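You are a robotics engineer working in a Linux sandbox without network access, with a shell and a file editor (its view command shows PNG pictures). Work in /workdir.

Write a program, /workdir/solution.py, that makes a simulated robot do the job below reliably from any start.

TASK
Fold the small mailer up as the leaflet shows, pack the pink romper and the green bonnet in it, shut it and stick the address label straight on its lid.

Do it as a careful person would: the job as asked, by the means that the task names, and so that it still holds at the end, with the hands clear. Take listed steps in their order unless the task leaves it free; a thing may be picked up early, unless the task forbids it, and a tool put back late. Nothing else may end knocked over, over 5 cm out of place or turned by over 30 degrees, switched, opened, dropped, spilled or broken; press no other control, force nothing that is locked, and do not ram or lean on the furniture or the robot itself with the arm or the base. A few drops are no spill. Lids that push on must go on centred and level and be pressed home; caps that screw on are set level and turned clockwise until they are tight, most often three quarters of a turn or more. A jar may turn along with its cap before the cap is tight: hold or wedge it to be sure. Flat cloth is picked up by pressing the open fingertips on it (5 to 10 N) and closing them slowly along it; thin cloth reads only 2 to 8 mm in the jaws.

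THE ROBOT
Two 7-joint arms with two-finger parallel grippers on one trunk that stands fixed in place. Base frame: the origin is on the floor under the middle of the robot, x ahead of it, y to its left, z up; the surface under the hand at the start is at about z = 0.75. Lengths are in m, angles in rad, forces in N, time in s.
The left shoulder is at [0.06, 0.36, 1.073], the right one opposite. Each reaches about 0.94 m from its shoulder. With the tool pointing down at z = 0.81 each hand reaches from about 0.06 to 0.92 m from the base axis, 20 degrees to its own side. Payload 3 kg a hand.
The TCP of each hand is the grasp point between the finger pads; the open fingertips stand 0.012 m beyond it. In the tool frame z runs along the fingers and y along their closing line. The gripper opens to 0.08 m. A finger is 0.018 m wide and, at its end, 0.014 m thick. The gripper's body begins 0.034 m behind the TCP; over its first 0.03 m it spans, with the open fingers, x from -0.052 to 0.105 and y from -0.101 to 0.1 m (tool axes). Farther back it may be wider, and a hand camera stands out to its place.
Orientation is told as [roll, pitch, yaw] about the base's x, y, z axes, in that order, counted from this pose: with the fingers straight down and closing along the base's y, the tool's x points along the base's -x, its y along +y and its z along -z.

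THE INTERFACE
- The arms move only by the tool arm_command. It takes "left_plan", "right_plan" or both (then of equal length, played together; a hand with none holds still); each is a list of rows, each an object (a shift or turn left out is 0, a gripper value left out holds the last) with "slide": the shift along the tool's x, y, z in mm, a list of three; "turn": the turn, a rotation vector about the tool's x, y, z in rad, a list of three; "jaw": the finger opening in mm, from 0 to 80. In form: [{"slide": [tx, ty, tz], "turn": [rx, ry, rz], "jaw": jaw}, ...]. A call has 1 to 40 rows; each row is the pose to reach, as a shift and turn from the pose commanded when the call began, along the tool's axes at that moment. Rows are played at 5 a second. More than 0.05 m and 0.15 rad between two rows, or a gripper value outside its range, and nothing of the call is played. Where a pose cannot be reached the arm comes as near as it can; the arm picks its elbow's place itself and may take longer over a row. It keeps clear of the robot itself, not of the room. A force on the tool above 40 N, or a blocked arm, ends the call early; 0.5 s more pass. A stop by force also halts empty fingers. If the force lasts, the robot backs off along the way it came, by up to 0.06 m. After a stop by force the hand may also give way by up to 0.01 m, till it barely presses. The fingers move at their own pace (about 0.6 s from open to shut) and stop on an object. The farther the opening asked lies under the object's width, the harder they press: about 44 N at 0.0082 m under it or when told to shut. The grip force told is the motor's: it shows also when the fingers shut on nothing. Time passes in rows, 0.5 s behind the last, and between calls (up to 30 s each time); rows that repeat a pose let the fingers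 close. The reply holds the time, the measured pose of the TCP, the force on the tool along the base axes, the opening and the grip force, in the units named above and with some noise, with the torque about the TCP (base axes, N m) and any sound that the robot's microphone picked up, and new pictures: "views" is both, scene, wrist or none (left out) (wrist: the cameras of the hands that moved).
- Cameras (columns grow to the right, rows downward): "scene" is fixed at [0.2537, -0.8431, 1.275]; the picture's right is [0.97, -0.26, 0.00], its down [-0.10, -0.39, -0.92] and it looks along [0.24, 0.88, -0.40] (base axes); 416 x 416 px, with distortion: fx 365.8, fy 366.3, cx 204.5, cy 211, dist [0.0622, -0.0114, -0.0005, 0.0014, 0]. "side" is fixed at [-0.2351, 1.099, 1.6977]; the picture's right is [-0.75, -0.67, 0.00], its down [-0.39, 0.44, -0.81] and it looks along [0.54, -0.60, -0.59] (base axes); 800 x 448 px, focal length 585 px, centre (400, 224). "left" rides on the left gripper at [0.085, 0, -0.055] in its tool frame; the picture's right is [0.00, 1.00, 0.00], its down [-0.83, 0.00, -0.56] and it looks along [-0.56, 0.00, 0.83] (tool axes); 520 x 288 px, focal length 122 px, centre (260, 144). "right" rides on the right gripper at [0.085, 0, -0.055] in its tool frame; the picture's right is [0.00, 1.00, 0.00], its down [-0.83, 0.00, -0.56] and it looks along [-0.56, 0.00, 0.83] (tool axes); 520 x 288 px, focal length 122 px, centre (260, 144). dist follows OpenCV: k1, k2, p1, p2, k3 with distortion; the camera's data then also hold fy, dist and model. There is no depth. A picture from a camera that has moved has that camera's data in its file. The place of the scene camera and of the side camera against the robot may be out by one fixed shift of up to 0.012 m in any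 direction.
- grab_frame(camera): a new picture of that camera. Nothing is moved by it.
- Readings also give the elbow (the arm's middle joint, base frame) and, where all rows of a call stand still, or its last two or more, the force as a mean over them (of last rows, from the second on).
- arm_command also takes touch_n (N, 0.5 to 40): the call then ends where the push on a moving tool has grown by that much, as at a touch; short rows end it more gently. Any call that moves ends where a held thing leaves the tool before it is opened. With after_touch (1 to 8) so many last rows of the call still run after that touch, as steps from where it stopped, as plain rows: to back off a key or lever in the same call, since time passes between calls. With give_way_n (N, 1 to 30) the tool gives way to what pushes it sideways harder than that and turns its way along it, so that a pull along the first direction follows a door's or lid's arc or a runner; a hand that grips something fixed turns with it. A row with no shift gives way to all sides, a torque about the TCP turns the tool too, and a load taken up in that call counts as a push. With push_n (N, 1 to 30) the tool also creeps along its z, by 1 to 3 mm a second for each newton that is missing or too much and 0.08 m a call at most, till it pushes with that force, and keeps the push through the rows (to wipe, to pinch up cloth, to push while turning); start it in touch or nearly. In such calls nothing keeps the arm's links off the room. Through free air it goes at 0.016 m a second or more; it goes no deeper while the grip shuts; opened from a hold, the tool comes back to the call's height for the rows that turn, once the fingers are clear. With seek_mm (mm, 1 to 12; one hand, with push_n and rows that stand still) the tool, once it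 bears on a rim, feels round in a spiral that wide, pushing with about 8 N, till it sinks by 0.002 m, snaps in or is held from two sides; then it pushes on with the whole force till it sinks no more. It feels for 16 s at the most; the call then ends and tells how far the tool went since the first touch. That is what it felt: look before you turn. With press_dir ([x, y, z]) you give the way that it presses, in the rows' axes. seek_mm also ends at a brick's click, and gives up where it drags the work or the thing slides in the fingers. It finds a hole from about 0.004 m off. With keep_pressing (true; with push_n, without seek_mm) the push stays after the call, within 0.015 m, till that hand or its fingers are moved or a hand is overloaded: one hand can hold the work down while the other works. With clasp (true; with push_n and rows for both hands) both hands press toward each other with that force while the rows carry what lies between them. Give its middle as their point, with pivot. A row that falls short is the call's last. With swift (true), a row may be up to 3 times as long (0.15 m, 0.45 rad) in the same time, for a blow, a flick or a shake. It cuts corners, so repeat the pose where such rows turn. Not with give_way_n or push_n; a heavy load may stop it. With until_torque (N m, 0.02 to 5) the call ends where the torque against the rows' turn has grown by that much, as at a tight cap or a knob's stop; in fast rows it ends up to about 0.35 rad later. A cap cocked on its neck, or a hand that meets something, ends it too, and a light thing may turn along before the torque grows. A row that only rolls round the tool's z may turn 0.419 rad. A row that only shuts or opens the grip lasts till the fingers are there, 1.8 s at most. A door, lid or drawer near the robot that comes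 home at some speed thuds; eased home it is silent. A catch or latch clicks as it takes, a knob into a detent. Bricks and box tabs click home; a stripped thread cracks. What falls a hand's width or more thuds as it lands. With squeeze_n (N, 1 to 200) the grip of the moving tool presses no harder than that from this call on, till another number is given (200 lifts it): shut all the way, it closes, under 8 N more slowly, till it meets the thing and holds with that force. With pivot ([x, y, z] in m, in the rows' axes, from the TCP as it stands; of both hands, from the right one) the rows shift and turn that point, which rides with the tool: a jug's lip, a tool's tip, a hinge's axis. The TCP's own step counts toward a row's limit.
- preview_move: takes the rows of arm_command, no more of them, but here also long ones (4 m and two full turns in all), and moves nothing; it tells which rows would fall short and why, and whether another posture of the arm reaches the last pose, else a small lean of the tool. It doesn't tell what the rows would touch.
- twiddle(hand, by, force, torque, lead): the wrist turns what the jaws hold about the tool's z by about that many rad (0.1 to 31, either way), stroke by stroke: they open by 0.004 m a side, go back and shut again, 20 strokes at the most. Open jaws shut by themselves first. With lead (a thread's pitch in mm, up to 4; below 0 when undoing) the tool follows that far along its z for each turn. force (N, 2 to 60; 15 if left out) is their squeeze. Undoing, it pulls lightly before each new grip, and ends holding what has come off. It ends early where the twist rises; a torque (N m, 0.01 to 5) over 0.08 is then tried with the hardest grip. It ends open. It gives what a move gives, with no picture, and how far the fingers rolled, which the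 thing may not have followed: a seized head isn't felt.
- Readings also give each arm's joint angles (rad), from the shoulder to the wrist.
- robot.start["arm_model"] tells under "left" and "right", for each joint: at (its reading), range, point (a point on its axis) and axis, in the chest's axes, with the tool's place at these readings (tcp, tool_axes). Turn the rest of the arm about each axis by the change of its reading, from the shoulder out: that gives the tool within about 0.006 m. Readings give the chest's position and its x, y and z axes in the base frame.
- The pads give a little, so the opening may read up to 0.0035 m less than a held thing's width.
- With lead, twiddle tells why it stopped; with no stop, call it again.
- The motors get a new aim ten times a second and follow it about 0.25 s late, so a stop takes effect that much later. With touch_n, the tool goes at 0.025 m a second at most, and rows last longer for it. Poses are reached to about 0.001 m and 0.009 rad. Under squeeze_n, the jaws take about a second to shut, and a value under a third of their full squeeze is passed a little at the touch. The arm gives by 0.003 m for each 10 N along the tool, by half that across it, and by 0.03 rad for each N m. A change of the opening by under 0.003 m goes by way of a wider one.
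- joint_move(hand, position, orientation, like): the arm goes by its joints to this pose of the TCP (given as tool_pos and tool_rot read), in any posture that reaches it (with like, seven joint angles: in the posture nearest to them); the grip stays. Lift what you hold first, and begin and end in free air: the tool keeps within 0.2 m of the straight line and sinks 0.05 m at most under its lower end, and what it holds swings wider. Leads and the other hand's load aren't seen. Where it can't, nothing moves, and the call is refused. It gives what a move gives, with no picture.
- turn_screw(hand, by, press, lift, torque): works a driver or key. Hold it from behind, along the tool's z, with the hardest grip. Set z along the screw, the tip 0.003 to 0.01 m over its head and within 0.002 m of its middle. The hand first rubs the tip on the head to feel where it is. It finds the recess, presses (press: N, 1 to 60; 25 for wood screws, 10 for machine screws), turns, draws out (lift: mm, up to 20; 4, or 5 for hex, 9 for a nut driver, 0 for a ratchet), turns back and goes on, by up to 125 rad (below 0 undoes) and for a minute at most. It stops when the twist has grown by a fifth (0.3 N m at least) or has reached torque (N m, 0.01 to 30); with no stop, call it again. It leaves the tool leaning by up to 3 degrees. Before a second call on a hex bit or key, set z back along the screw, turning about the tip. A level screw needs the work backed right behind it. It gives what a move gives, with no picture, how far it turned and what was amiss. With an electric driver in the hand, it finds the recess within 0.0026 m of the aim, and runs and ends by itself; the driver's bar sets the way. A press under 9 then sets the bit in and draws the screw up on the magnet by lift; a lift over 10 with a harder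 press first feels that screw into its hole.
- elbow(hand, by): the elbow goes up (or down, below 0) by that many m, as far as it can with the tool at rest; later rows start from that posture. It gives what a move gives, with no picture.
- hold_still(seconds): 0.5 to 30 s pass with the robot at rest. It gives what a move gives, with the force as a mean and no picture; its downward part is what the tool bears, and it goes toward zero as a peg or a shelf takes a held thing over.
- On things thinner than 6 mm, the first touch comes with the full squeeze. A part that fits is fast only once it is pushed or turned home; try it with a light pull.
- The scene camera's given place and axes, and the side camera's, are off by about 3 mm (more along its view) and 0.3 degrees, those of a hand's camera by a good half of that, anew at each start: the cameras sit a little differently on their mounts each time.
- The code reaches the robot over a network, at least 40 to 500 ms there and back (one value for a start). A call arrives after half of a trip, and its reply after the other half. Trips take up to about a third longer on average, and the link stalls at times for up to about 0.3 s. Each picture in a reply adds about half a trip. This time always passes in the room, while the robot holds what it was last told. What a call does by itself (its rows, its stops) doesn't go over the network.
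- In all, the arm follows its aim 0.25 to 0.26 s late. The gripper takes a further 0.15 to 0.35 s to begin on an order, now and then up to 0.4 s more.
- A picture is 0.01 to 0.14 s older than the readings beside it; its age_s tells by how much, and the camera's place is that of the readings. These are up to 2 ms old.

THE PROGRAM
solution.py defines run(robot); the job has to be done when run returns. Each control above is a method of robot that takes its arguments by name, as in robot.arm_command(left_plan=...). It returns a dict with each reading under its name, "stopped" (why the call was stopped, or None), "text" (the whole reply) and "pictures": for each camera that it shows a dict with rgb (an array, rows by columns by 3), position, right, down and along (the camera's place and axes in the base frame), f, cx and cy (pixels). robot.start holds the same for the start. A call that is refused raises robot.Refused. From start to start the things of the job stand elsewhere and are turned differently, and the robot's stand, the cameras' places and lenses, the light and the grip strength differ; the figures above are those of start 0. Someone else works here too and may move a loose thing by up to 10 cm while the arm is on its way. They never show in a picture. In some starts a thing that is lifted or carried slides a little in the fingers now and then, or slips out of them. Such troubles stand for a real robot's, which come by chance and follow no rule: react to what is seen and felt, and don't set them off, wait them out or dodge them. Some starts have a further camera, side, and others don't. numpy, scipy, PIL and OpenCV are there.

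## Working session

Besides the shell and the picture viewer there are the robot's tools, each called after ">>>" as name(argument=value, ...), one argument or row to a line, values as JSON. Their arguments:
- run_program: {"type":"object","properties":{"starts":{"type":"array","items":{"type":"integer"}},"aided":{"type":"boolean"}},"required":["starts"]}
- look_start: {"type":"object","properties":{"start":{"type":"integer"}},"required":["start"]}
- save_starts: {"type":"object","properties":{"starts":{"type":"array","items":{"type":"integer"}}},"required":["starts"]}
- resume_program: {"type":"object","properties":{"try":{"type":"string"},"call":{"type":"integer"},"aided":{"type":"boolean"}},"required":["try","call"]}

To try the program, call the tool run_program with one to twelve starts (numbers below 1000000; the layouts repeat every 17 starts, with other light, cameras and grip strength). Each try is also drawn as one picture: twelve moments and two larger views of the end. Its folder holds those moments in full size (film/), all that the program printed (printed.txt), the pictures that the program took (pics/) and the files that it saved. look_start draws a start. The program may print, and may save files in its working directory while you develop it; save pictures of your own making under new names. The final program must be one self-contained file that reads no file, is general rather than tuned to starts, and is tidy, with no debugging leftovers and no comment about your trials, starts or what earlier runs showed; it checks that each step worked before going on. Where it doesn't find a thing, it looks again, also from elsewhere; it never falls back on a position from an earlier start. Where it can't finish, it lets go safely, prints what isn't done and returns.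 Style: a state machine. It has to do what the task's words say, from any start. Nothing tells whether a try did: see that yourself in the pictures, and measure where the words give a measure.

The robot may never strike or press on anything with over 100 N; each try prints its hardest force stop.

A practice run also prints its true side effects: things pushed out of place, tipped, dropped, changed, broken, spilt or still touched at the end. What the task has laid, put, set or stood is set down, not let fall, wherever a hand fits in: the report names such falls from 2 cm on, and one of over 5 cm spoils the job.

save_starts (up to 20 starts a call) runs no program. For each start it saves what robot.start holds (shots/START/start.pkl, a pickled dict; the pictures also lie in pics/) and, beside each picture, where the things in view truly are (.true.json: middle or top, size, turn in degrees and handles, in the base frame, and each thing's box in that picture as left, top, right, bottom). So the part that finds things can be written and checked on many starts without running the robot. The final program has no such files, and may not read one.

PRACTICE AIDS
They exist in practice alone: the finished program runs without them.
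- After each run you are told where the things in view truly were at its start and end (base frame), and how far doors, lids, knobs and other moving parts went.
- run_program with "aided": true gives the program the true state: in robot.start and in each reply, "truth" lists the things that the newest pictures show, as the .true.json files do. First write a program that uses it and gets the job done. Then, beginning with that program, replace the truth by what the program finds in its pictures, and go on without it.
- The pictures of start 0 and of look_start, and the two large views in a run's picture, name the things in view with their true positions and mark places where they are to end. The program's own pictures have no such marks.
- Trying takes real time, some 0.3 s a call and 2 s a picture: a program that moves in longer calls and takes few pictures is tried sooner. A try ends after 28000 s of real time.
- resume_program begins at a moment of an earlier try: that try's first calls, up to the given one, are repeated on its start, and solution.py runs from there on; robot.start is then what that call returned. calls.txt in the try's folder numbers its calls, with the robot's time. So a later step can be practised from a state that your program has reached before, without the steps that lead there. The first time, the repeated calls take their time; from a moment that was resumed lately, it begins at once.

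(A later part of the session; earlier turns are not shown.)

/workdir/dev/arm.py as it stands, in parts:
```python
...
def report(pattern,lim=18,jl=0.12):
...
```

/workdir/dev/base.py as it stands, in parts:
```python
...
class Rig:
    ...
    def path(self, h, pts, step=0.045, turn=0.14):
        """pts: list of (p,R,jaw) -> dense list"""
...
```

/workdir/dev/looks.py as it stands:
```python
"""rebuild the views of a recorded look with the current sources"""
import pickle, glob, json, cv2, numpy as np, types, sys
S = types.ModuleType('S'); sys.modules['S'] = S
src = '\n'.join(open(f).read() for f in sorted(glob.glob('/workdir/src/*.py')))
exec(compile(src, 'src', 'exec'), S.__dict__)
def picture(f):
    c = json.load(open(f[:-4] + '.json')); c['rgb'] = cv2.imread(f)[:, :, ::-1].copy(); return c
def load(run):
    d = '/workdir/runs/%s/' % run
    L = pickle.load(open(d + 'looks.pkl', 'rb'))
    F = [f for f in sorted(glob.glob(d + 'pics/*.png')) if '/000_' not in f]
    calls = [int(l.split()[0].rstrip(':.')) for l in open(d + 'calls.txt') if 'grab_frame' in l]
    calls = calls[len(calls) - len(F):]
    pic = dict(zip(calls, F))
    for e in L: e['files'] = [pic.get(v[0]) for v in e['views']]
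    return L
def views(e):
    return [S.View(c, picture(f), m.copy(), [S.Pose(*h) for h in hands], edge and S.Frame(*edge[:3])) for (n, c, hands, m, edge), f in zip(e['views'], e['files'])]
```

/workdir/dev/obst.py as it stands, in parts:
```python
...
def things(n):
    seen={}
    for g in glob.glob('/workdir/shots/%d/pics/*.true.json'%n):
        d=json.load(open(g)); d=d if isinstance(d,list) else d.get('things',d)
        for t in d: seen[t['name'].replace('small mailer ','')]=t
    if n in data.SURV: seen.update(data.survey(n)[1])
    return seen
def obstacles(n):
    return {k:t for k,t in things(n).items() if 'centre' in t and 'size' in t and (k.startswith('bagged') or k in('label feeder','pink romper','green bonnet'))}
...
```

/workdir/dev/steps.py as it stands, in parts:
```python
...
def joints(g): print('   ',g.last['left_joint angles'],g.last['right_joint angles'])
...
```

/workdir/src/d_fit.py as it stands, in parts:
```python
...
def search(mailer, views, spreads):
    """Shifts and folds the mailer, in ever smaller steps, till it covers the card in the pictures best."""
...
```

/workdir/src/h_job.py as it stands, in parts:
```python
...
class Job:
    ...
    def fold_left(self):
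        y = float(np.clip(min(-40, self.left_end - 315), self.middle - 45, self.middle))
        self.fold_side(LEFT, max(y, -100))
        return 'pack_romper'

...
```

```bash
cd /workdir && python3 build.py fall=0 recover=1 && python3 mock.py 9 | tail -3; time python3 dev/audit.py 9 0 10 2 11 3 7; cat dev/arm.py; cat mock.py
```

```text
The mailer is packed, shut and labelled.
END rub_label t=849 wall=4
layout 9
The mailer is packed, shut and labelled.
END rub_label t=852 wall=4
  hands raise_front:1203<raise_front 18 fin- palm
  hands latch:1364<fold_left 18 palm blk
  hands latch:1366<fold_left 10 palm blk
  hands latch:1369<fold_left 14 palm blk
layout 0
The mailer is packed, shut and labelled.
END rub_label t=855 wall=3
   raise_back:1232<raise_back bagged navy top 10 l cam
   raise_back:1233<raise_back bagged navy top 12 l cam
   raise_back:1240<raise_back bagged navy top 12 l cam
   raise_back:1242<raise_back bagged navy top 12 l cam
   raise_back:1244<raise_back bagged navy top 12 l cam
   raise_back:1246<raise_back bagged navy top 12 l cam
   raise_back:1248<raise_back bagged navy top 12 l cam
   raise_back:1249<raise_back bagged navy top 12 l cam
   fold_ears:1313<fold_right bagged grey top 5 r pilot
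   fold_ears:1314<fold_right bagged grey top 13 r l7
   fold_ears:1317<fold_right bagged grey top 9 r tip-
   fold_ears:1317<fold_left bagged navy top 9 l palm
   raise_flap:1333<fold_left bagged grey top 14 r cam
   raise_flap:1334<fold_left bagged grey top 14 r cam
   raise_flap:1335<fold_left bagged grey top 14 r cam
   pinch_up:1457<pack_romper bagged navy top 11 l palm
   pinch_up:1458<pack_romper bagged navy top 0 l palm
   pinch_up:1461<pack_romper bagged navy top 7 l palm
layout 10
The mailer is packed, shut and labelled.
END rub_label t=857 wall=3
   raise_back:1232<raise_back bagged navy top 12 l cam
   fold_ears:1317<fold_left bagged navy top 9 l palm
   pinch_up:1458<pack_romper bagged navy top 10 l palm
   pinch_up:1461<pack_romper bagged navy top 12 l palm
   pinch_up:1457<pack_bonnet bagged navy top 11 l palm
   pinch_up:1458<pack_bonnet bagged navy top 0 l palm
   pinch_up:1461<pack_bonnet bagged navy top 7 l palm
layout 2
The mailer is packed, shut and labelled.
END rub_label t=857 wall=4
layout 11
The mailer is packed, shut and labelled.
END rub_label t=854 wall=3
   pick_garment:1435<pack_romper bagged navy top 7 l fin+
   pinch_up:1457<pack_romper bagged navy top 0 l fin+
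   pinch_up:1458<pack_romper bagged navy top 0 l fin+
   pinch_up:1461<pack_romper bagged navy top 7 l palm
layout 3
The mailer is packed, shut and labelled.
END rub_label t=853 wall=4
   fold_ears:1313<fold_left bagged navy top 0 l blk
   fold_ears:1314<fold_left bagged navy top 1 l l7
   fold_ears:1316<fold_left bagged navy top 4 l blk
   fold_ears:1317<fold_left bagged navy top 0 l tip+
   fold_ears:1318<fold_left bagged navy top 9 l fin+
   raise_flap:1334<fold_left bagged navy top 8 l tip+
   raise_flap:1335<fold_left bagged navy top 11 l tip+
   pick_garment:1435<pack_romper bagged navy top 11 l fin+
   pinch_up:1457<pack_romper bagged navy top 4 l fin+
   pinch_up:1458<pack_romper bagged navy top 0 l palm
   pinch_up:1461<pack_romper bagged navy top 7 l palm
layout 7
The mailer is packed, shut and labelled.
END rub_label t=854 wall=4
import sys,glob,re,os,numpy as np
g={}; exec(open('/workdir/ik.py').read().split('LAY=')[0],g); ARM=g['ARM']; Rot=g['Rot']
def configs(pattern='0[67]*'):
    out=[]
    for d in sorted(glob.glob('/workdir/runs/'+pattern)):
        if not os.path.exists(d+'/joints.txt'): continue
        T={l.split()[0]:l for l in open(d+'/trace.txt') if l[0].isdigit()}
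        for l in open(d+'/joints.txt'):
            n=l.split()[0]; v=[eval(x) for x in re.findall(r'\[.*?\]',l)]
            t=T.get(n,''); out.append((os.path.basename(d),n,t.split()[2] if t else '', 'meet the other' in t, np.array(v[0]),np.array(v[2])))
    return out
def parts(side,q):
    p,R,P,A=ARM[side].fk(q); P=P*1000; p=p*1000
    t=lambda *x: p+R@np.array(x,float)
    return dict(base=(P[0],P[1]),upper=(P[1],P[3]),fore=(P[3],P[5]),wr=(P[5],P[6]),l7=(P[6],t(0,0,-105)),hand=(t(0,0,-105),t(0,0,-40)),fing=(t(0,0,-40),p),palm=(t(0,-80,-65),t(0,80,-65)),cam=(t(85,0,-55),t(85,0,-56)))
def seg(a,b):
    s=np.linspace(0,1,21)[:,None]; A=a[0]+s*(a[1]-a[0]); d=b[1]-b[0]; u=np.clip((A-b[0])@d/max(d@d,1e-9),0,1)[:,None]
    return np.linalg.norm(A-b[0]-u*d,axis=1).min()
def dists(ql,qr):
    L,R=parts(1,ql),parts(-1,qr); return {(a,b):seg(L[a],R[b]) for a in L for b in R}
if __name__=='__main__':
    C=configs(); D=[dists(c[4],c[5]) for c in C]; K=list(D[0])
    M=np.array([[d[k] for k in K] for d in D]); hit=np.array([c[3] for c in C])
    sym=lambda k:(k[1],k[0])
    low={k:min(M[~hit,i].min(),M[~hit,K.index(sym(k))].min()) for i,k in enumerate(K)}
    print(len(C),hit.sum())
    for c,d in zip(C,D):
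        if c[3]: print(c[0],c[1],c[2],' '.join('%s/%s %.0f(%+.0f)'%(*k,d[k],d[k]-low[k]) for k in sorted(K,key=lambda k:d[k]-low[k])[:4]))
def margin(ql,qr):
    """>0: free of the robot's own arm-arm check (mm)"""
    F=[ARM[1].fk(ql),ARM[-1].fk(qr)]; out=[]
    for a,b in ((0,1),(1,0)):
        p,R,_,_=F[a]; P=F[b][2]*1000; p=p*1000
        out.append((seg((p+R@(0,-80,-50),p+R@(0,80,-50)),(P[3],P[5]))-154,'LR'[a]+'palm'))
    A,B=F[0][2]*1000,F[1][2]*1000
    out.append((seg((A[3],A[5]),(B[3],B[5]))-185,'fore'))
    return min(out)
def report(pattern,lim=18,jl=0.12):
    import collections
    by=collections.defaultdict(list); J=collections.defaultdict(list)
    for c in configs(pattern):
        m=margin(c[4],c[5])
        if m[0]<lim: by[c[2]].append('%s:%.0f%s'%(c[0].split('start')[1],m[0],m[1][0]))
        for s,q in ((1,c[4]),(-1,c[5])):
            g=ARM[s].margin(q)
            if g.min()<jl: J[c[2]].append('%s:%s%d:%.2f'%(c[0].split('start')[1],'L' if s>0 else 'R',g.argmin()+1,g.min()))
    for k,v in by.items(): print('ARM',k,' '.join(v))
    for k,v in J.items(): print('JOINT',k,' '.join(v[:12]))
"""logic check: a robot that follows perfectly, with stubbed eyes"""
import sys, os, numpy as np, importlib.util
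from scipy.spatial.transform import Rotation as Rot
spec = importlib.util.spec_from_file_location('S', '/workdir/solution.py'); S = importlib.util.module_from_spec(spec); spec.loader.exec_module(S)
sys.path.insert(0, '/workdir/dev'); import data
os.makedirs('/tmp/mock', exist_ok=True); os.chdir('/tmp/mock'); open('trace.txt', 'w')
n = int(sys.argv[1]) if len(sys.argv) > 1 else 9
P, T = data.survey(n)
class Robot:
    class Refused(Exception): pass
    def __init__(s):
        s.t = 0; s.p = {'left': (np.array([.43, .54, .99]), S.DOWN), 'right': (np.array([.67, 0, 1.0]), S.DOWN)}; s.w = {'left': 80, 'right': 80}; s.f = 0; s.start = s.reply(); s.k = 0
    def reply(s, stopped=None):
        r = {'t': s.t, 'stopped': stopped, 'text': 'heard: click'}
        for h, (p, R) in s.p.items():
            r.update({h + '_tool_pos': p.tolist(), h + '_tool_rot': Rot.from_matrix(R @ S.DOWN).as_euler('xyz').tolist(), h + '_width': max(2.5, s.w[h]) / 1000, h + '_wrist_force': [0, 0, s.f], h + '_wrist_torque': [0, 0, 0], h + '_finger_force': 5, h + '_joint angles': [0] * 7, h + '_elbow': [0] * 3})
        return r
    def arm_command(s, **kw):
        n = set()
        for h in s.p:
            rows = kw.get(h + '_plan')
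            if not rows: continue
            n.add(len(rows)); assert 1 <= len(rows) <= 40
            a, A = np.zeros(3), np.eye(3)
            for r in rows:
                b, B = np.array(r['slide']), Rot.from_rotvec(r['turn']).as_matrix()
                assert np.linalg.norm(b - a) <= 50 and Rot.from_matrix(A.T @ B).magnitude() <= .15; a, A = b, B
            p, R = s.p[h]; s.p[h] = (p + R @ a / 1000, R @ A); s.w[h] = rows[-1].get('jaw', s.w[h])
        assert len(n) == 1
        s.t += n.pop() / 5 + .8
        if 'push_n' in kw: s.f = kw['push_n']
        return s.reply('the push grew by as much as was asked' if 'touch_n' in kw else None)
    def joint_move(s, hand, position, orientation, like):
        s.p[hand] = (np.array(position), Rot.from_euler('xyz', orientation).as_matrix() @ S.DOWN); s.t += 2.5; return s.reply()
    def hold_still(s, seconds): s.t += seconds; return s.reply()
    def preview_move(s, **kw): return {'text': 'fine'}
    def grab_frame(s, camera):
        s.t += .3
        order = {'left': [0, 3, 5], 'right': [1, 4, 6], 'scene': [2]}[camera]; s.k = getattr(s, camera, 0); setattr(s, camera, s.k + 1)
        return dict(s.reply(), pictures={camera: P[order[min(s.k, len(order) - 1)]][2]})
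def mailer(self, expected, views, folds, *a, **k): return expected.copy()
S.Eyes.mailer = mailer
S.find_garment = lambda view, colour, near, span: S.Frame(500, 330, -50)
import itertools; _p = itertools.cycle((0, 4000)); S.Eyes.packed = lambda *a: next(_p)
S.find_label = lambda *a: (1, 1, 1)
S.run(Robot())
real	0m43.256s
user	0m40.830s
sys	0m2.470s
```

```bash
cd /workdir && grep -n "TROUBLE\|^==" runs/070_start20/trace.txt | cut -c1-120; awk '/== fold_left/{c++} c==1' runs/070_start20/trace.txt | sed -E 's/ (ri|ro|rt|rbe|rfe|rw|LID|tu)-?[0-9]+\b//g' | grep -B12 -A8 "TROUBLE" | cut -c1-330 | head -40; python3 - <<'E'
import sys; sys.path.insert(0,'/workdir/dev'); import obst
for k,t in obst.things(3).items(): print(k,[round(1000*x) for x in t['centre']],[round(1000*x) for x in t.get('size',[])],t.get('yaw'),t.get('foot_top_z'))
E
```

```text
1:== survey call 0 t=0 wall 0
8:== overhang call 12 t=13 wall 18
16:== crease_back call 23 t=30 wall 41
28:== raise_front call 36 t=58 wall 74
47:== push_in call 58 t=126 wall 150
56:== raise_back call 68 t=144 wall 169
74:== fold_right call 89 t=214 wall 265
129:== fold_left call 151 t=383 wall 658
155:!! TROUBLE a hand could not reach its place
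164:== fold_left call 190 t=504 wall 956
201:== pack_romper call 232 t=586 wall 1127
222:== pack_bonnet call 254 t=631 wall 1231
251:== crease_flaps call 284 t=682 wall 1341
264:!! TROUBLE a hand could not reach its place
273:== crease_flaps call 308 t=728 wall 1450
286:!! TROUBLE a hand could not reach its place
295:== crease_flaps call 332 t=774 wall 1557
308:!! TROUBLE a hand could not reach its place
167 t432 fold_ears:1308 hold_still r(-53.1 -70.1 39.7)F(0 -0 5)w2.9  [fr83 lbe-1 lfe139 lt1 box(555 -135 1) y0 t1]
168 t434 fold_ears:1309  L(-12.3 168.8 134.2)F(-1 0 0)w0.0 r(-52.9 -69.8 39.6)F(0 -0 8)w2.9  [ba91 fr83 lbe-1 lfe81 box(556 -135 1) y0 t1]
169 t439 fold_ears:1311  L(80.8 141.1 34.4)F(1 0 0)w0.0 r(-53.2 -70.4 39.6)F(-2 1 8)w2.9  [fr83 lbe-1 li1 lt1 box(555 -136 1) y0 t0]
170 t443 fold_ears:1312  L(30.1 112.1 37.1)F(-0 1 -1)w0.0 r(-52.9 -70.3 39.5)F(-1 0 10)w2.9  [fr83 lbe84 lfe81 lt1 box(557 -136 1) y-1 t0]
171 t450 fold_ears:1313 hold_still r(-52.7 -70.4 39.5)F(-1 -1 9)w2.9
172 t452 fold_ears:1314  L(10.2 190.7 137.5)F(-0 0 -0)w0.0 r(-52.9 -70.3 39.5)F(-0 -1 8)w2.9  [ba91 fr83 li1 box(556 -135 1) y0 t0]
173 t457 fold_ears:1315  L(30.5 189.0 35.9)F(0 1 0)w80.0 r(-52.9 -70.0 39.4)F(-1 -0 12)w2.9  [fr83 lbe48 li1 lt1 box(556 -135 1) y0 t0]
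174 t460 fold_ears:1316  L(13.3 131.0 30.5)F(-1 -0 0)w79.9 r(-52.7 -70.2 39.4)F(-0 -1 7)w2.9  [fr83 lbe139 lfe81 li1 lt1 box(557 -136 1) y0 t0]
175 t479 fold_ears:1317 hold_still r(-52.8 -70.6 38.9)F(-0 -1 8)w2.9  [fr82 lbe136 lfe81 li1 lt1 box(557 -136 1) y-1 t0]
176 t482 fold_ears:1318  L(-19.6 198.2 132.2)F(0 -0 1)w80.0 r(-53.2 -70.2 38.9)F(1 0 5)w2.9  [ba90 fr83 li1 box(556 -135 1) y0 t0]
   LOOK 177 0.6s err(0.4 -0.4 0.1) mis 0.002/0.002 ba-1 lfe+0 lbe-1  true(556.3 -134.9 -0.1) ba90 fr83 li1 box(556 -135 1) y0 t0
180 t486 raise_flap:1331  L(-20.8 201.9 131.9)F(-1 -0 0)w0.0 R(-52.7 -70.7 39.4)F(-1 0 1)w2.9 | left hand out of reach, approached as far as the arm can: row 1 (row 1: joint 5, 6 at its end (1 is at the shoulder); short by 0.004 m and 0.07 rad)  [ba90 fr83 li1 box(557 -136 1) y0 t0]
!! TROUBLE a hand could not reach its place
181 t487 clear_hands:1677  L(-25.3 202.6 144.3)F(-1 0 0)w0.0 | left hand out of reach, approached as far as the arm can: row 2 (row 2: joint 5, 6 at its end (1 is at the shoulder); short by 0.016 m and 0.017 rad)
182 t489 let_go_wall:1065  R(-53.3 -70.1 38.5)F(0 1 -1)w29.8  [ba90 fr83 li1 box(557 -136 0) y0 t0]
183 t491 let_go_wall:1066  R(-82.5 -88.8 150.4)F(-1 -0 -0)w29.8  [fr83 lfe81 li1 lt1 box(557 -136 0) y0 t0]
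184 t493 clear_hands:1677  R(-87.7 -96.5 228.5)F(-0 -2 -1)w29.8  [lbe81 lfe81 li1 lt1 box(557 -136 0) y0 t0]
185 t498 park:1040 joint_move l(-36.8 288.0 257.6)F(0 -1 -0)w0.0  [ba90 fr83 box(555 -159 0) y-4 t0]
186 t502 park:1040 joint_move r(-37.0 -219.6 257.5)F(-0 -0 -1)w29.8  [LID2 box(555 -159 0) y-4 t0]
187 t504 look_from_above:1047  L(-19.9 189.9 215.4)F(0 1 0)w0.0 R(-20.4 -189.3 215.0)F(0 -1 -0)w0.0  [lfe81 box(555 -159 0) y-4 t0]
   LOOK 188 2.4s err(-1.3 0.4 -0.0) mis 0.000/0.000 fr+2 ba+1 lfe-14 lbe+10 lo+3 lt-2 li-4  true(554.6 -159.0 -4.0) lfe81 box(555 -159 0) y-4 t0
small mailer [397, -100, 751] [206, 97, 3] -90.0 [0.75, 0.753]
pink romper [430, 205, 758] [148, 53, 17] 0.0 [0.75, 0.767]Traceback (most recent call last):
  File "<stdin>", line 2, in <module>
KeyError: 'centre'
```

```bash
cd /workdir && python3 - <<'E'
import re
def show(run,a,b,hand=0):
    T={l.split()[0]:l for l in open(f'runs/{run}/trace.txt') if l[0].isdigit()}
    for l in open(f'runs/{run}/joints.txt'):
        n=l.split()[0]
        if a<=int(n)<=b:
            v=[eval(x) for x in re.findall(r'\[.*?\]',l)]; print(n,T[n].split()[2],' '.join('%5.2f'%x for x in v[2*hand]),[round(1000*x) for x in v[2*hand+1]])
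show('070_start20',162,181); show('070_start20',200,208)
E
grep -n "== fold_left\|== pack_r" runs/069_start3/trace.txt; sed -n 1,40p ik.py; python3 - <<'E'
import sys; sys.path.insert(0,'/workdir/dev'); import obst
for k,t in obst.obstacles(3).items(): print(k,[round(1000*x) for x in t['centre']],[round(1000*x) for x in t.get('size',[])],t.get('yaw'),t.get('foot_top_z'))
E
```

```text
164 park:1040  0.31 -0.07  0.11  2.29  0.01  0.92  0.41 [113, 331, 1396]
165 fold_ears:1306  0.50  0.49  0.15  2.27 -0.52  0.32  1.13 [248, 240, 1314]
166 fold_ears:1307  0.50  0.62  0.19  2.01 -0.46  0.46  1.06 [268, 226, 1282]
167 fold_ears:1308  0.50  0.62  0.19  2.01 -0.46  0.46  1.06 [268, 226, 1282]
168 fold_ears:1309  0.33  0.33  0.28  2.18 -0.32  0.56  0.84 [219, 281, 1348]
169 fold_ears:1311 -0.31  1.06  0.92  1.78  1.97  0.10 -0.29 [364, 386, 1184]
170 fold_ears:1312 -0.21  0.94  0.83  1.88  2.30  0.20 -0.49 [354, 366, 1215]
171 fold_ears:1313 -0.21  0.94  0.83  1.88  2.30  0.20 -0.49 [354, 366, 1215]
172 fold_ears:1314 -0.65  0.76  1.18  2.16  2.10  0.10 -0.28 [299, 444, 1280]
173 fold_ears:1315  0.61  0.84  0.09  1.54  2.52 -0.54 -1.79 [293, 186, 1222]
174 fold_ears:1316  0.85  0.94 -0.14  1.37  2.86 -0.58 -1.98 [268, 143, 1198]
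175 fold_ears:1317  0.85  0.94 -0.14  1.37  2.86 -0.58 -1.97 [270, 143, 1196]
176 fold_ears:1318  0.79  0.55 -0.10  1.76  2.78 -0.57 -1.98 [232, 198, 1301]
180 raise_flap:1331  0.74  0.54 -0.08  1.76  2.82 -0.57 -1.98 [236, 209, 1302]
181 clear_hands:1677  0.73  0.51 -0.06  1.78  2.82 -0.58 -1.99 [231, 213, 1309]
203 park:1040  0.26 -0.07  0.17  2.29  0.01  0.92  0.42 [117, 333, 1393]
204 raise_flap:1331  0.18  0.20  0.15  2.29  1.04  0.70  1.07 [194, 322, 1365]
205 raise_flap:1332  0.17  0.41  0.18  2.24  1.19  0.60  0.86 [257, 311, 1333]
206 raise_flap:1333  0.23  0.45  0.22  2.20  1.20  0.55  0.92 [260, 295, 1325]
207 raise_flap:1334  0.25  0.46  0.23  2.17  1.21  0.53  0.94 [263, 287, 1318]
128:== fold_left call 150 t=356 wall 578
178:== pack_romper call 207 t=507 wall 888
import pickle, json
exec(open('/workdir/clear.py').read())
class Arm:
    def __init__(s,start,h):
        m=start['arm_model'][h]; s.h=h
        J=m['joints'] if 'joints' in m else m
        s.at=np.array(J['at'] if isinstance(J,dict) else [j['at'] for j in J]); g=lambda k: np.array(J[k] if isinstance(J,dict) else [j[k] for j in J],float)
        s.rng=g('range'); s.pt=g('point'); s.ax=g('axis'); s.tcp=np.array(m['tcp']); s.R0=np.array(m['tool_axes']).T
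        s.c=np.array(start['chest position']); s.C=np.array(start['chest axes']).T
        s.q0=np.array(start[h+'_joint angles'])
    def fk(s,q):
        R=np.eye(3); t=np.zeros(3); P=[];A=[]
        for i in range(7):
            P.append(R@s.pt[i]+t); A.append(R@s.ax[i])
            a=s.ax[i]; th=q[i]-s.at[i]; K=np.array([[0,-a[2],a[1]],[a[2],0,-a[0]],[-a[1],a[0],0]]); r=np.eye(3)+math.sin(th)*K+(1-math.cos(th))*K@K
            t=R@(s.pt[i]-r@s.pt[i])+t; R=R@r
        return s.C@(R@s.tcp+t)+s.c, s.C@R@s.R0, np.array(P)@s.C.T+s.c, np.array(A)@s.C.T
    def solve(s,p,R,q,it=60,centre=0.0):
        q=q.copy(); mid=s.rng.mean(1); half=(s.rng[:,1]-s.rng[:,0])/2
        for k in range(it):
            x,Rx,P,A=s.fk(q); e=np.r_[p-x,0.3*Rot.from_matrix(R@Rx.T).as_rotvec()]
            if np.linalg.norm(e)<2e-4 and k>3: break
            J=np.vstack([np.cross(A,x-P).T,0.3*A.T]); u=(q-mid)/half
            W=np.ones(7)
            for _ in range(2):
                Jw=J*W; Ji=Jw.T@np.linalg.inv(Jw@Jw.T+1e-4*np.eye(6)); dq=W*(Ji@e)+W*((np.eye(7)-Ji@Jw)@(-centre*u**5*(k<it//2)))
                W=np.where(((q+dq>s.rng[:,1]-0.03)&(dq>0))|((q+dq<s.rng[:,0]+0.03)&(dq<0)),0.02,W)
            q=np.clip(q+dq*min(1,0.3/max(1e-9,np.abs(dq).max())),s.rng[:,0]+0.02,s.rng[:,1]-0.02)
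        return q,np.linalg.norm(e)*1000
    def reach(s,p,R,q=None):
        q=s.q0 if q is None else q
        x,Rx,_,_=s.fk(q); rv=Rot.from_matrix(R@Rx.T).as_rotvec()
        for k in np.linspace(0.15,1,7): q,e=s.solve(x+(p-x)*k,Rot.from_rotvec(rv*k).as_matrix()@Rx,q,15,0.2)
        return s.solve(p,R,q,40,0.2)
    def margin(s,q): return np.minimum(q-s.rng[:,0],s.rng[:,1]-q)
def start(n): return pickle.load(open('/workdir/shots/%d/start.pkl'%n,'rb'))
def truths(n):
    T={}
    for c in ('scene','side','left','right'):
        try: T.update({t['name']:t for t in json.load(open('/workdir/shots/%d/pics/000_%s.true.json'%(n,c)))['things']})
pink romper [430, 205, 758] [148, 53, 17] 0.0 [0.75, 0.767]
green bonnet [431, 336, 759] [148, 53, 18] -73.0 [0.748, 0.769]
bagged navy top [667, 327, 782] [335, 246, 54] -88.0 [0.753, 0.811]
label feeder [397, -483, 787] [120, 118, 75] -83.0 [0.75, 0.825]
```

```bash
cd /workdir && python3 - <<'E'
import re,glob,os
for d in sorted(glob.glob('runs/06[89]*')+glob.glob('runs/070*')):
    if not os.path.exists(d+'/joints.txt'): continue
    st=None; T={}
    for l in open(d+'/trace.txt'):
        if l.startswith('=='): st=l.split()[1]
        if l[0].isdigit(): T[l.split()[0]]=(st,l)
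    for state,hand in (('fold_right',1),('fold_left',0)):
        out=[]; box=None
        for l in open(d+'/joints.txt'):
            n=l.split()[0]
            if n in T and T[n][0]==state and 'fold_ears' in T[n][1] and 'hold_still' not in T[n][1]:
                v=[eval(x) for x in re.findall(r'\[.*?\]',l)]; q=v[2*hand]; out.append('%.1f/%.2f'%(q[4],q[5]))
                m=re.search(r'box\([^)]*\)',T[n][1]); box=box or (m and m[0])
        if out: print(os.path.basename(d)[4:],state[5],box,' '.join(out[3:9]))
E
python3 -c "
import sys; sys.path.insert(0,'dev'); import arm; print(arm.ARM[1].rng)"
```

```text
start1 r box(554 -51 1) 1.7/0.61 1.9/0.59 1.6/0.77 -0.5/-0.15 -0.4/-0.13 -0.6/0.04
start1 l box(556 -50 1) 1.8/0.43 2.1/0.42 1.8/0.57 -0.7/-0.02 -0.6/0.03 -0.6/0.15
start13 r box(554 -2 1) 1.7/0.55
start16 r box(556 -51 1) 1.6/0.65
start3 r box(554 -100 1) 1.6/0.75 1.8/0.73 1.5/0.88 -0.2/-0.19 -0.1/-0.18 -0.2/-0.01
start3 l box(555 -103 1) 1.9/0.16 2.2/0.24 1.9/0.17 -0.6/0.06 -0.6/0.11 -0.6/0.20
start5 r box(556 -101 0) 1.6/0.76 1.8/0.74 1.5/0.88 -0.2/-0.18 -0.0/-0.17 -0.2/-0.00
start7 r box(554 49 1) 1.9/0.42 2.1/0.41 1.9/0.56 -0.7/-0.01 -0.7/0.05 -0.7/0.15
start7 l box(555 -11 1) 1.8/0.55 2.0/0.55 1.8/0.69 -0.6/-0.09 -0.5/-0.05 -0.6/0.09
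start8 r box(555 -50 0) 1.7/0.61 1.9/0.59 1.6/0.77 -0.6/-0.15 -0.5/-0.13 -0.6/0.03
start8 l box(556 -53 1) 1.8/0.42 2.1/0.43 1.8/0.56 -0.6/-0.02 -0.6/0.02 -0.6/0.14
start17 r box(537 117 1) -0.5/0.42 -0.3/0.52 2.1/0.17 2.4/0.27 2.1/0.16 2.2/-0.54
start18 r box(555 -21 1) 1.8/0.61 1.9/0.60 1.7/0.74 -0.6/-0.11 -0.5/-0.08 -0.6/0.07
start18 l box(556 -53 1) 1.8/0.42 2.1/0.42 1.8/0.56 -0.6/-0.02 -0.6/0.03 -0.6/0.14
start20 r box(556 -81 1) 1.6/0.64 1.8/0.63 1.6/0.81 -0.5/-0.17 -0.4/-0.16 -0.5/0.01
start20 l box(557 -135 1) 2.0/0.10 2.3/0.20 2.1/0.10 2.5/-0.54 2.9/-0.58 2.8/-0.57
start21 r box(557 -31 1) 1.8/0.64 1.9/0.62 1.7/0.77 -0.5/-0.13 -0.4/-0.10 -0.5/0.05
start21 l box(555 -85 2) 1.9/0.35 2.2/0.36 1.9/0.46 -0.6/0.02 -0.6/0.07 -0.6/0.17
start22 r box(556 -71 1) 1.6/0.63 1.8/0.61 1.6/0.79 -0.5/-0.17 -0.4/-0.15 -0.5/0.03
start22 l box(555 -101 1) 1.9/0.28 2.2/0.33 1.9/0.38 -0.6/0.04 -0.5/0.10 -0.6/0.18
start24 r box(555 70 1) 1.9/0.38 2.1/0.38 1.9/0.49 -0.6/0.01 -0.6/0.07 -0.6/0.16
start24 l box(555 3 1) 1.7/0.52 1.9/0.50 1.7/0.68 -0.7/-0.09 -0.7/-0.06 -0.7/0.09
start27 r box(537 120 1) -0.3/0.52 0.7/-0.40 0.4/-0.53 0.5/-0.42 -0.9/0.12 -0.9/0.19
start27 l box(538 50 2) 1.7/0.70 1.9/0.68 1.6/0.82 -0.6/-0.19 -0.4/-0.17 -0.6/0.01
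start29 r box(555 -32 1) 1.8/0.63 1.9/0.62 1.7/0.76 -0.5/-0.12 -0.5/-0.09 -0.6/0.06
start29 l box(554 -83 1) 1.9/0.34 2.2/0.37 1.9/0.46 -0.6/0.02 -0.6/0.08 -0.6/0.18
start30 r box(554 27 1) 1.8/0.46 2.0/0.46 1.8/0.61 -0.8/-0.03 -0.8/0.02 -0.7/0.13
start30 l box(553 -37 1) 1.8/0.46 2.1/0.46 1.8/0.60 -0.8/-0.03 -0.7/0.01 -0.7/0.13
start33 r box(556 -21 1) 1.8/0.60 1.9/0.57 1.7/0.73 -0.6/-0.11 -0.5/-0.08 -0.6/0.07
start33 l box(554 -51 1) 1.8/0.41 2.1/0.41 1.8/0.56 -0.7/-0.02 -0.6/0.03 -0.7/0.14
[[-2.86234  2.86234]
 [-1.72788  1.72788]
 [-2.86234  2.86234]
 [ 0.10472  3.03687]
 [-2.86234  2.86234]
 [-0.57596  3.12414]
 [-3.64774  2.07694]]
```

```bash
cd /workdir && ls runs/069_start3; cat runs/069_start3/printed.txt | tail -5; awk '/== fold_left/{c++} c==1' runs/069_start3/trace.txt | sed -E 's/ (ri|ro|rt|rbe|rfe|rw|LID|tu)-?[0-9]+\b//g' | grep "fold_ears\|raise_flap" | cut -c1-150; python3 - <<'E'
import sys; sys.path.insert(0,'/workdir/dev'); import obst
for n in (3,5,0,10,2,11,7):
  print(n,[ (k,[round(1000*x) for x in t['centre']],[round(1000*x) for x in t.get('size',[])],t.get('yaw'),round(1000*t.get('foot_top_z')[1]-750)) for k,t in obst.obstacles(n).items() if 'bagged' in k])
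E
```

```text
calls.txt
film
film.png
joints.txt
looks.pkl
pics
printed.txt
solution.py
states.json
trace.txt
TROUBLE rub_label 349 a hand could not reach its place
END rub_label t=857 wall=1372
164 t378 fold_ears:1228  L(-76.6 151.3 26.1)F(0 0 -0)w0.0 r(-52.2 -67.5 39.2)F(-1 -1 8)w2.8  [ba91 fr83 lfe-1 li1 lt1 box(555 -103 1) y0 t0]
165 t382 fold_ears:1229  L(-23.1 100.2 32.4)F(1 2 1)w0.0 r(-52.1 -68.2 39.6)F(-1 -1 8)w2.8  [fr83 lbe-1 lfe143 lt1 box(556 -104 1) y0 t0]
166 t401 fold_ears:1230 hold_still r(-52.5 -67.8 39.4)F(-2 -1 11)w2.8  [fr83 lbe-1 lfe138 lt1 box(554 -103 1) y1 t0]
167 t404 fold_ears:1231  L(-11.9 170.6 132.5)F(0 -0 0)w0.0 r(-52.3 -67.6 38.8)F(-0 1 6)w2.8  [ba91 fr83 lfe82 box(555 -103 1) y0 t0]
168 t409 fold_ears:1233  L(81.3 144.1 34.5)F(-1 0 -0)w0.0 r(-52.3 -67.5 38.7)F(1 0 7)w2.8  [fr83 lbe-1 li1 lt1 box(555 -103 1) y0 t0]
169 t413 fold_ears:1234  L(30.2 113.4 36.4)F(0 2 -0)w0.0 r(-52.1 -67.8 38.7)F(-1 -0 8)w2.8  [fr83 lbe80 lfe82 lt1 box(556 -104 1) y-1 t0]
170 t420 fold_ears:1235 hold_still l(30.1 113.4 36.3)F(-1 1 -1)w0.0 r(-52.1 -68.0 38.6)F(0 -0 7)w2.8
171 t422 fold_ears:1236  L(9.5 192.6 136.7)F(-0 0 0)w0.0 r(-52.1 -67.7 38.6)F(1 -1 8)w2.8  [ba90 fr83 li1 box(555 -103 1) y0 t0]
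172 t426 fold_ears:1237  L(31.6 189.2 34.5)F(0 -0 -1)w80.2 r(-52.3 -67.7 38.6)F(-1 0 8)w2.8  [fr83 lbe46 li1 lt1 box(555 -103 1) y0 t0]
173 t430 fold_ears:1238  L(14.6 131.8 29.0)F(-0 1 -1)w79.9 r(-52.1 -67.8 38.5)F(-1 0 6)w2.8  [fr82 lbe136 lfe82 li1 lt1 box(556 -104 1) y-1 t0]
174 t449 fold_ears:1239 hold_still l(14.5 131.6 29.5)F(-2 1 1)w79.7 r(-52.0 -68.0 38.6)F(-0 0 5)w2.8  [fr82 lbe134 lfe81 li1 lt1 box(557 -105 1) y-1 t
175 t451 fold_ears:1240  L(-20.5 200.8 129.7)F(-0 -1 -0)w79.8 r(-52.4 -67.6 38.7)F(1 -1 5)w2.8  [ba90 fr82 li1 box(556 -103 1) y0 t0]
179 t456 raise_flap:1253  L(1.0 252.2 164.1)F(1 -0 -0)w0.0 R(-54.0 -84.8 49.2)F(-0 -0 1)w2.8  [ba90 fr83 li1 lt1 box(555 -113 36) y0 t20]
180 t457 raise_flap:1254  L(0.6 253.1 73.9)F(-0 -0 0)w0.0 r(-54.4 -84.9 49.1)F(-2 -0 4)w2.8  [ba90 fr83 li1 lt1 box(554 -113 36) y0 t20]
181 t459 raise_flap:1255  L(0.0 207.3 73.3)F(-0 -1 -1)w0.0  [ba90 fr83 li1 lt1 box(555 -113 36) y0 t20]
182 t462 raise_flap:1256  L(-0.2 190.1 73.3)F(0 1 -1)w0.0 R(-53.7 -68.9 38.8)F(-2 -0 8)w2.8  [fr83 lfe81 li8 lo37 lt9 box(555 -106 1) y-1 t0]
186 t469 raise_flap:1262  L(-14.2 120.5 119.8)F(-0 0 1)w0.0 r(-51.9 -66.9 38.6)F(1 0 6)w2.8  [fr82 lbe89 lfe88 li5 lo84 lt6 box(557 -107 1) y-1 t0]
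3 [('bagged navy top', [667, 327, 782], [335, 246, 54], -88.0, 61)]
5 [('bagged navy top', [817, 327, 782], [335, 246, 54], -88.0, 61)]
0 [('bagged navy top', [617, 527, 782], [335, 246, 54], -88.0, 61), ('bagged checked shirt', [672, 541, 763], [326, 251, 26], -89.0, 26), ('bagged grey top', [579, -341, 783], [310, 218, 37], -91.0, 53)]
10 [('bagged navy top', [617, 527, 782], [335, 246, 54], -88.0, 61)]
2 []
11 [('bagged navy top', [667, 527, 782], [335, 246, 54], -88.0, 61)]
7 []
```

```bash
cd /workdir && python3 -c "import sys; sys.path.insert(0,'dev'); import arm; arm.report('070*',lim=25)" | cut -c1-260; grep -h "TROUBLE" -B1 runs/070_start17/trace.txt runs/070_start27/trace.txt | sed -E 's/\[.*//' | cut -c1-260
```

```text
ARM crease_back:1170 17:23R 18:11L 20:21L 21:20L 22:11L 24:24R 27:22R 30:23L 33:14L
ARM raise_back:1241 17:13R 20:21R 21:25R 22:18R 24:10R 27:12R 30:14R
ARM raise_back:1243 17:16R 20:20R 22:20R 24:13R 27:16R 30:17R
ARM raise_back:1244 17:16R 20:20R 22:20R 24:13R 27:16R 30:17R
ARM fold_ears:1306 17:1R 17:8R 27:1R
ARM clear_hands:1677 17:2R 17:9R 18:-2L 20:-1L 20:-1L 20:0L 21:-3L 27:2R 29:-1L
ARM let_go_wall:1065 17:3R 17:9R 18:-6L 20:-2L 20:-2L 20:-0L 21:-3L 27:3R 29:-6L
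ARM fold_ears:1315 17:11f
ARM fold_ears:1316 17:-0f
ARM crease_flaps:1481 18:-1L 18:11L 20:-1L 20:-1L 20:-2L 21:-3L 21:8L 27:9L 29:-1L 29:8L 30:5L 33:2L
ARM crease_flaps:1482 21:24L 30:24L 33:22L
JOINT slide_blank:1141 17:L4:0.10 27:L4:0.11
JOINT raise_front:1205 17:R4:0.04 21:L4:0.00 24:R4:0.00 27:R4:0.04 29:L4:0.00
JOINT raise_front:1206 17:R4:0.04 21:L4:0.00 24:R4:0.00 27:R4:0.05 29:L4:0.00
JOINT raise_front:1207 17:R4:0.04 21:L4:0.00 24:R4:0.00 27:R4:0.05 29:L4:0.00
JOINT park:1040 17:R4:0.04 24:R4:0.00 27:R4:0.05
JOINT push_in:1218 17:R7:0.05 21:L7:0.09 24:R7:0.07 27:R7:0.05 29:L7:0.07
JOINT fold_ears:1315 17:R6:0.04 20:L6:0.04
JOINT fold_ears:1316 17:R6:0.10 20:L6:-0.00
JOINT clear_hands:1677 17:R6:0.00 17:R6:0.00 20:L6:-0.00 20:L6:-0.00
JOINT let_go_wall:1065 17:R6:0.00 20:L6:-0.00
JOINT let_go_wall:1066 17:R6:0.00 20:L6:-0.00
JOINT crease_back:1160 18:L7:0.02 22:L7:0.02 33:L7:0.07
JOINT crease_back:1162 18:L7:0.02 22:L7:0.02 33:L7:0.07
JOINT crease_back:1163 18:L7:0.02 22:L7:0.02 33:L7:0.07
JOINT touch_front_edge:1146 18:L7:-0.01 22:L7:0.08 33:L7:0.03
JOINT raise_front:1204 20:L1:0.11 21:L4:0.09 24:R4:0.08 29:L4:0.08
JOINT fold_ears:1317 20:L6:-0.01
JOINT fold_ears:1318 20:L6:0.01
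JOINT raise_flap:1331 20:L6:0.00
JOINT crease_back:1168 21:L4:0.11 24:R4:0.11 29:L4:0.11
JOINT crease_back:1171 21:L4:0.09 24:R4:0.08 29:L4:0.08
JOINT crease_back:1172 21:L4:0.09 24:R4:0.08 29:L4:0.08
JOINT crease_back:1173 21:L4:0.09 24:R4:0.08 29:L4:0.08
JOINT fold_ears:1312 27:R6:0.05
JOINT fold_ears:1313 27:R6:0.05
JOINT pick_label:1588 27:R4:0.10
JOINT pick_label:1589 27:R4:0.10
JOINT pick_label:1590 27:R4:0.06
JOINT pick_label:1591 27:R4:0.00
JOINT lay_label:1619 27:R4:0.00
103 t203 fold_ears:1306  l(-56.7 70.4 38.5)F(-2 0 13)w2.8 R(-90.0 -170.5 140.7)F(0 0 -1)w0.1 | right hand out of reach, approached as far as the arm can: row 6 (row 6: the arm would meet the other arm; short by 0.015 m and 0.0 rad)  
!! TROUBLE a hand could not reach its place
--
127 t234 fold_ears:1306  l(-56.7 69.5 38.7)F(-1 -1 10)w2.9 R(-89.1 -164.4 125.6)F(1 -1 -2)w0.1 | right hand out of reach, approached as far as the arm can: row 7 (row 7: the arm would meet the other arm; short by 0.034 m and 0.0 rad)  
!! TROUBLE a hand could not reach its place
--
160 t315 fold_ears:1316  l(-56.5 70.3 37.7)F(0 -1 10)w2.8 R(15.1 -162.7 37.0)F(1 -0 0)w79.3 | right hand out of reach, approached as far as the arm can: row 6 (row 6: the arm would meet the other arm; short by 0.005 m and 0.0 rad)  
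!! TROUBLE a hand could not reach its place
--
103 t221 fold_ears:1306  l(-57.1 70.1 36.0)F(-3 -1 8)w2.6 R(-89.1 -167.3 132.9)F(0 -1 0)w0.0 | right hand out of reach, approached as far as the arm can: row 6 (row 6: the arm would meet the other arm; short by 0.006 m and 0.0 rad)  
!! TROUBLE a hand could not reach its place
```

```bash
cd /workdir && sed -i 's/self.fold_side(LEFT, max(y, -100))/self.fold_side(LEFT, max(y, -108))/' src/h_job.py && cat > /tmp/col.py <<'E'
import sys,glob,os; sys.path.insert(0,'/workdir/dev')
from looks import *
rows=[]
for d in sorted(glob.glob('/workdir/runs/069*')+glob.glob('/workdir/runs/070*')+glob.glob('/workdir/runs/068*')):
    try: L=load(os.path.basename(d))
    except Exception as e: continue
    per={}
    for e in L:
        if None in e['files']: continue
        if e['kind'] in('calibrate','packed','garment') or (e['kind']=='mailer' and e['state'] in('fold_right','shut')):
            for v in views(e):
                if v.table.sum()>200: per.setdefault(v.camera,[]).append((np.median(v.blue[v.table]),np.median(v.blue[v.card]) if v.card.sum()>500 else np.nan,v.table.sum(),np.median(v.red[v.card]) if v.card.sum()>500 else np.nan))
    print(os.path.basename(d),' | '.join('%s tb %.2f..%.2f card+%.2f r%.2f n%d'%(c[0],min(x[0] for x in p),max(x[0] for x in p),np.nanmedian([x[1]-x[0] for x in p]),np.nanmedian([x[3] for x in p]),min(x[2] for x in p)) for c,p in sorted(per.items())))
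E
python3 /tmp/col.py
```

```text
068_start9 l tb -0.51..-0.51 card+0.19 r0.21 n43365 | r tb -0.56..-0.56 card+0.22 r0.20 n40927 | s tb -0.50..-0.50 card+0.18 r0.20 n29637
069_start0 l tb -0.59..-0.55 card+0.27 r0.19 n29724 | r tb -0.58..-0.56 card+0.23 r0.18 n28400 | s tb -0.60..-0.60 card+0.26 r0.19 n27042
069_start1 l tb -0.58..-0.50 card+0.20 r0.19 n16420 | r tb -0.59..-0.54 card+0.21 r0.19 n13726 | s tb -0.49..-0.46 card+0.12 r0.21 n25698
069_start10 l tb -0.65..-0.60 card+0.27 r0.20 n30094 | r tb -0.61..-0.60 card+0.27 r0.20 n28921 | s tb -0.45..-0.45 card+0.13 r0.20 n35153
069_start11 l tb -0.57..-0.53 card+0.26 r0.18 n27879 | r tb -0.59..-0.55 card+0.25 r0.18 n25042 | s tb -0.57..-0.57 card+0.28 r0.17 n26386
069_start13 l tb -0.65..-0.58 card+0.25 r0.19 n20496 | r tb -0.60..-0.56 card+0.23 r0.19 n17311 | s tb -0.60..-0.59 card+0.26 r0.19 n25070
069_start16 l tb -0.55..-0.47 card+0.23 r0.19 n14802 | r tb -0.54..-0.50 card+0.23 r0.19 n13193 | s tb -0.60..-0.59 card+0.32 r0.19 n20118
069_start2 l tb -0.60..-0.55 card+0.26 r0.19 n28072 | r tb -0.56..-0.54 card+0.25 r0.19 n25633 | s tb -0.46..-0.46 card+0.17 r0.20 n17214
069_start3 l tb -0.56..-0.47 card+0.24 r0.19 n26044 | r tb -0.52..-0.46 card+0.25 r0.19 n26730 | s tb -0.44..-0.42 card+0.01 r0.21 n18829
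069_start4 l tb -0.61..-0.55 card+0.26 r0.19 n25574 | r tb -0.58..-0.56 card+0.24 r0.19 n27004 | s tb -0.62..-0.62 card+0.31 r0.19 n27873
069_start5 l tb -0.61..-0.53 card+0.22 r0.19 n17339 | r tb -0.57..-0.51 card+0.22 r0.19 n18000 | s tb -0.50..-0.48 card+0.04 r0.22 n20090
069_start7 l tb -0.60..-0.52 card+0.22 r0.19 n26881 | r tb -0.57..-0.51 card+0.25 r0.19 n24573 | s tb -0.47..-0.45 card+0.05 r0.22 n26736
069_start8 l tb -0.54..-0.45 card+0.20 r0.18 n26213 | r tb -0.54..-0.49 card+0.24 r0.19 n24321 | s tb -0.41..-0.39 card+0.03 r0.21 n25613
070_start17 l tb -0.54..-0.49 card+0.27 r0.18 n29407 | r tb -0.51..-0.47 card+0.27 r0.19 n26958 | s tb -0.43..-0.38 card+0.17 r0.21 n15623
070_start18 l tb -0.62..-0.54 card+0.21 r0.19 n16466 | r tb -0.56..-0.51 card+0.20 r0.19 n15164 | s tb -0.60..-0.58 card+0.28 r0.18 n19777
070_start20 l tb -0.57..-0.47 card+0.22 r0.19 n26579 | r tb -0.54..-0.49 card+0.24 r0.19 n27030 | s tb -0.48..-0.44 card+0.08 r0.21 n25281
070_start21 l tb -0.55..-0.47 card+0.23 r0.19 n25296 | r tb -0.55..-0.49 card+0.25 r0.19 n27209 | s tb -0.39..-0.37 card+0.12 r0.22 n22410
070_start22 l tb -0.69..-0.56 card+0.21 r0.19 n18634 | r tb -0.64..-0.57 card+0.22 r0.19 n18511 | s tb -0.48..-0.43 card+0.00 r0.21 n21384
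070_start24 l tb -0.70..-0.60 card+0.23 r0.19 n28193 | r tb -0.61..-0.55 card+0.25 r0.19 n26560 | s tb -0.52..-0.49 card+0.03 r0.21 n22675
070_start27 l tb -0.62..-0.53 card+0.23 r0.19 n30134 | r tb -0.57..-0.46 card+0.25 r0.19 n28209 | s tb -0.52..-0.49 card+0.17 r0.21 n17990
070_start29 l tb -0.57..-0.46 card+0.22 r0.19 n25998 | r tb -0.56..-0.51 card+0.24 r0.18 n26746 | s tb -0.55..-0.52 card+0.25 r0.18 n25941
070_start30 l tb -0.62..-0.53 card+0.21 r0.19 n20396 | r tb -0.57..-0.51 card+0.21 r0.20 n17537 | s tb -0.57..-0.54 card+0.20 r0.21 n23874
070_start33 l tb -0.56..-0.48 card+0.22 r0.19 n15450 | r tb -0.56..-0.51 card+0.21 r0.20 n14468 | s tb -0.45..-0.42 card+0.14 r0.21 n24768
```

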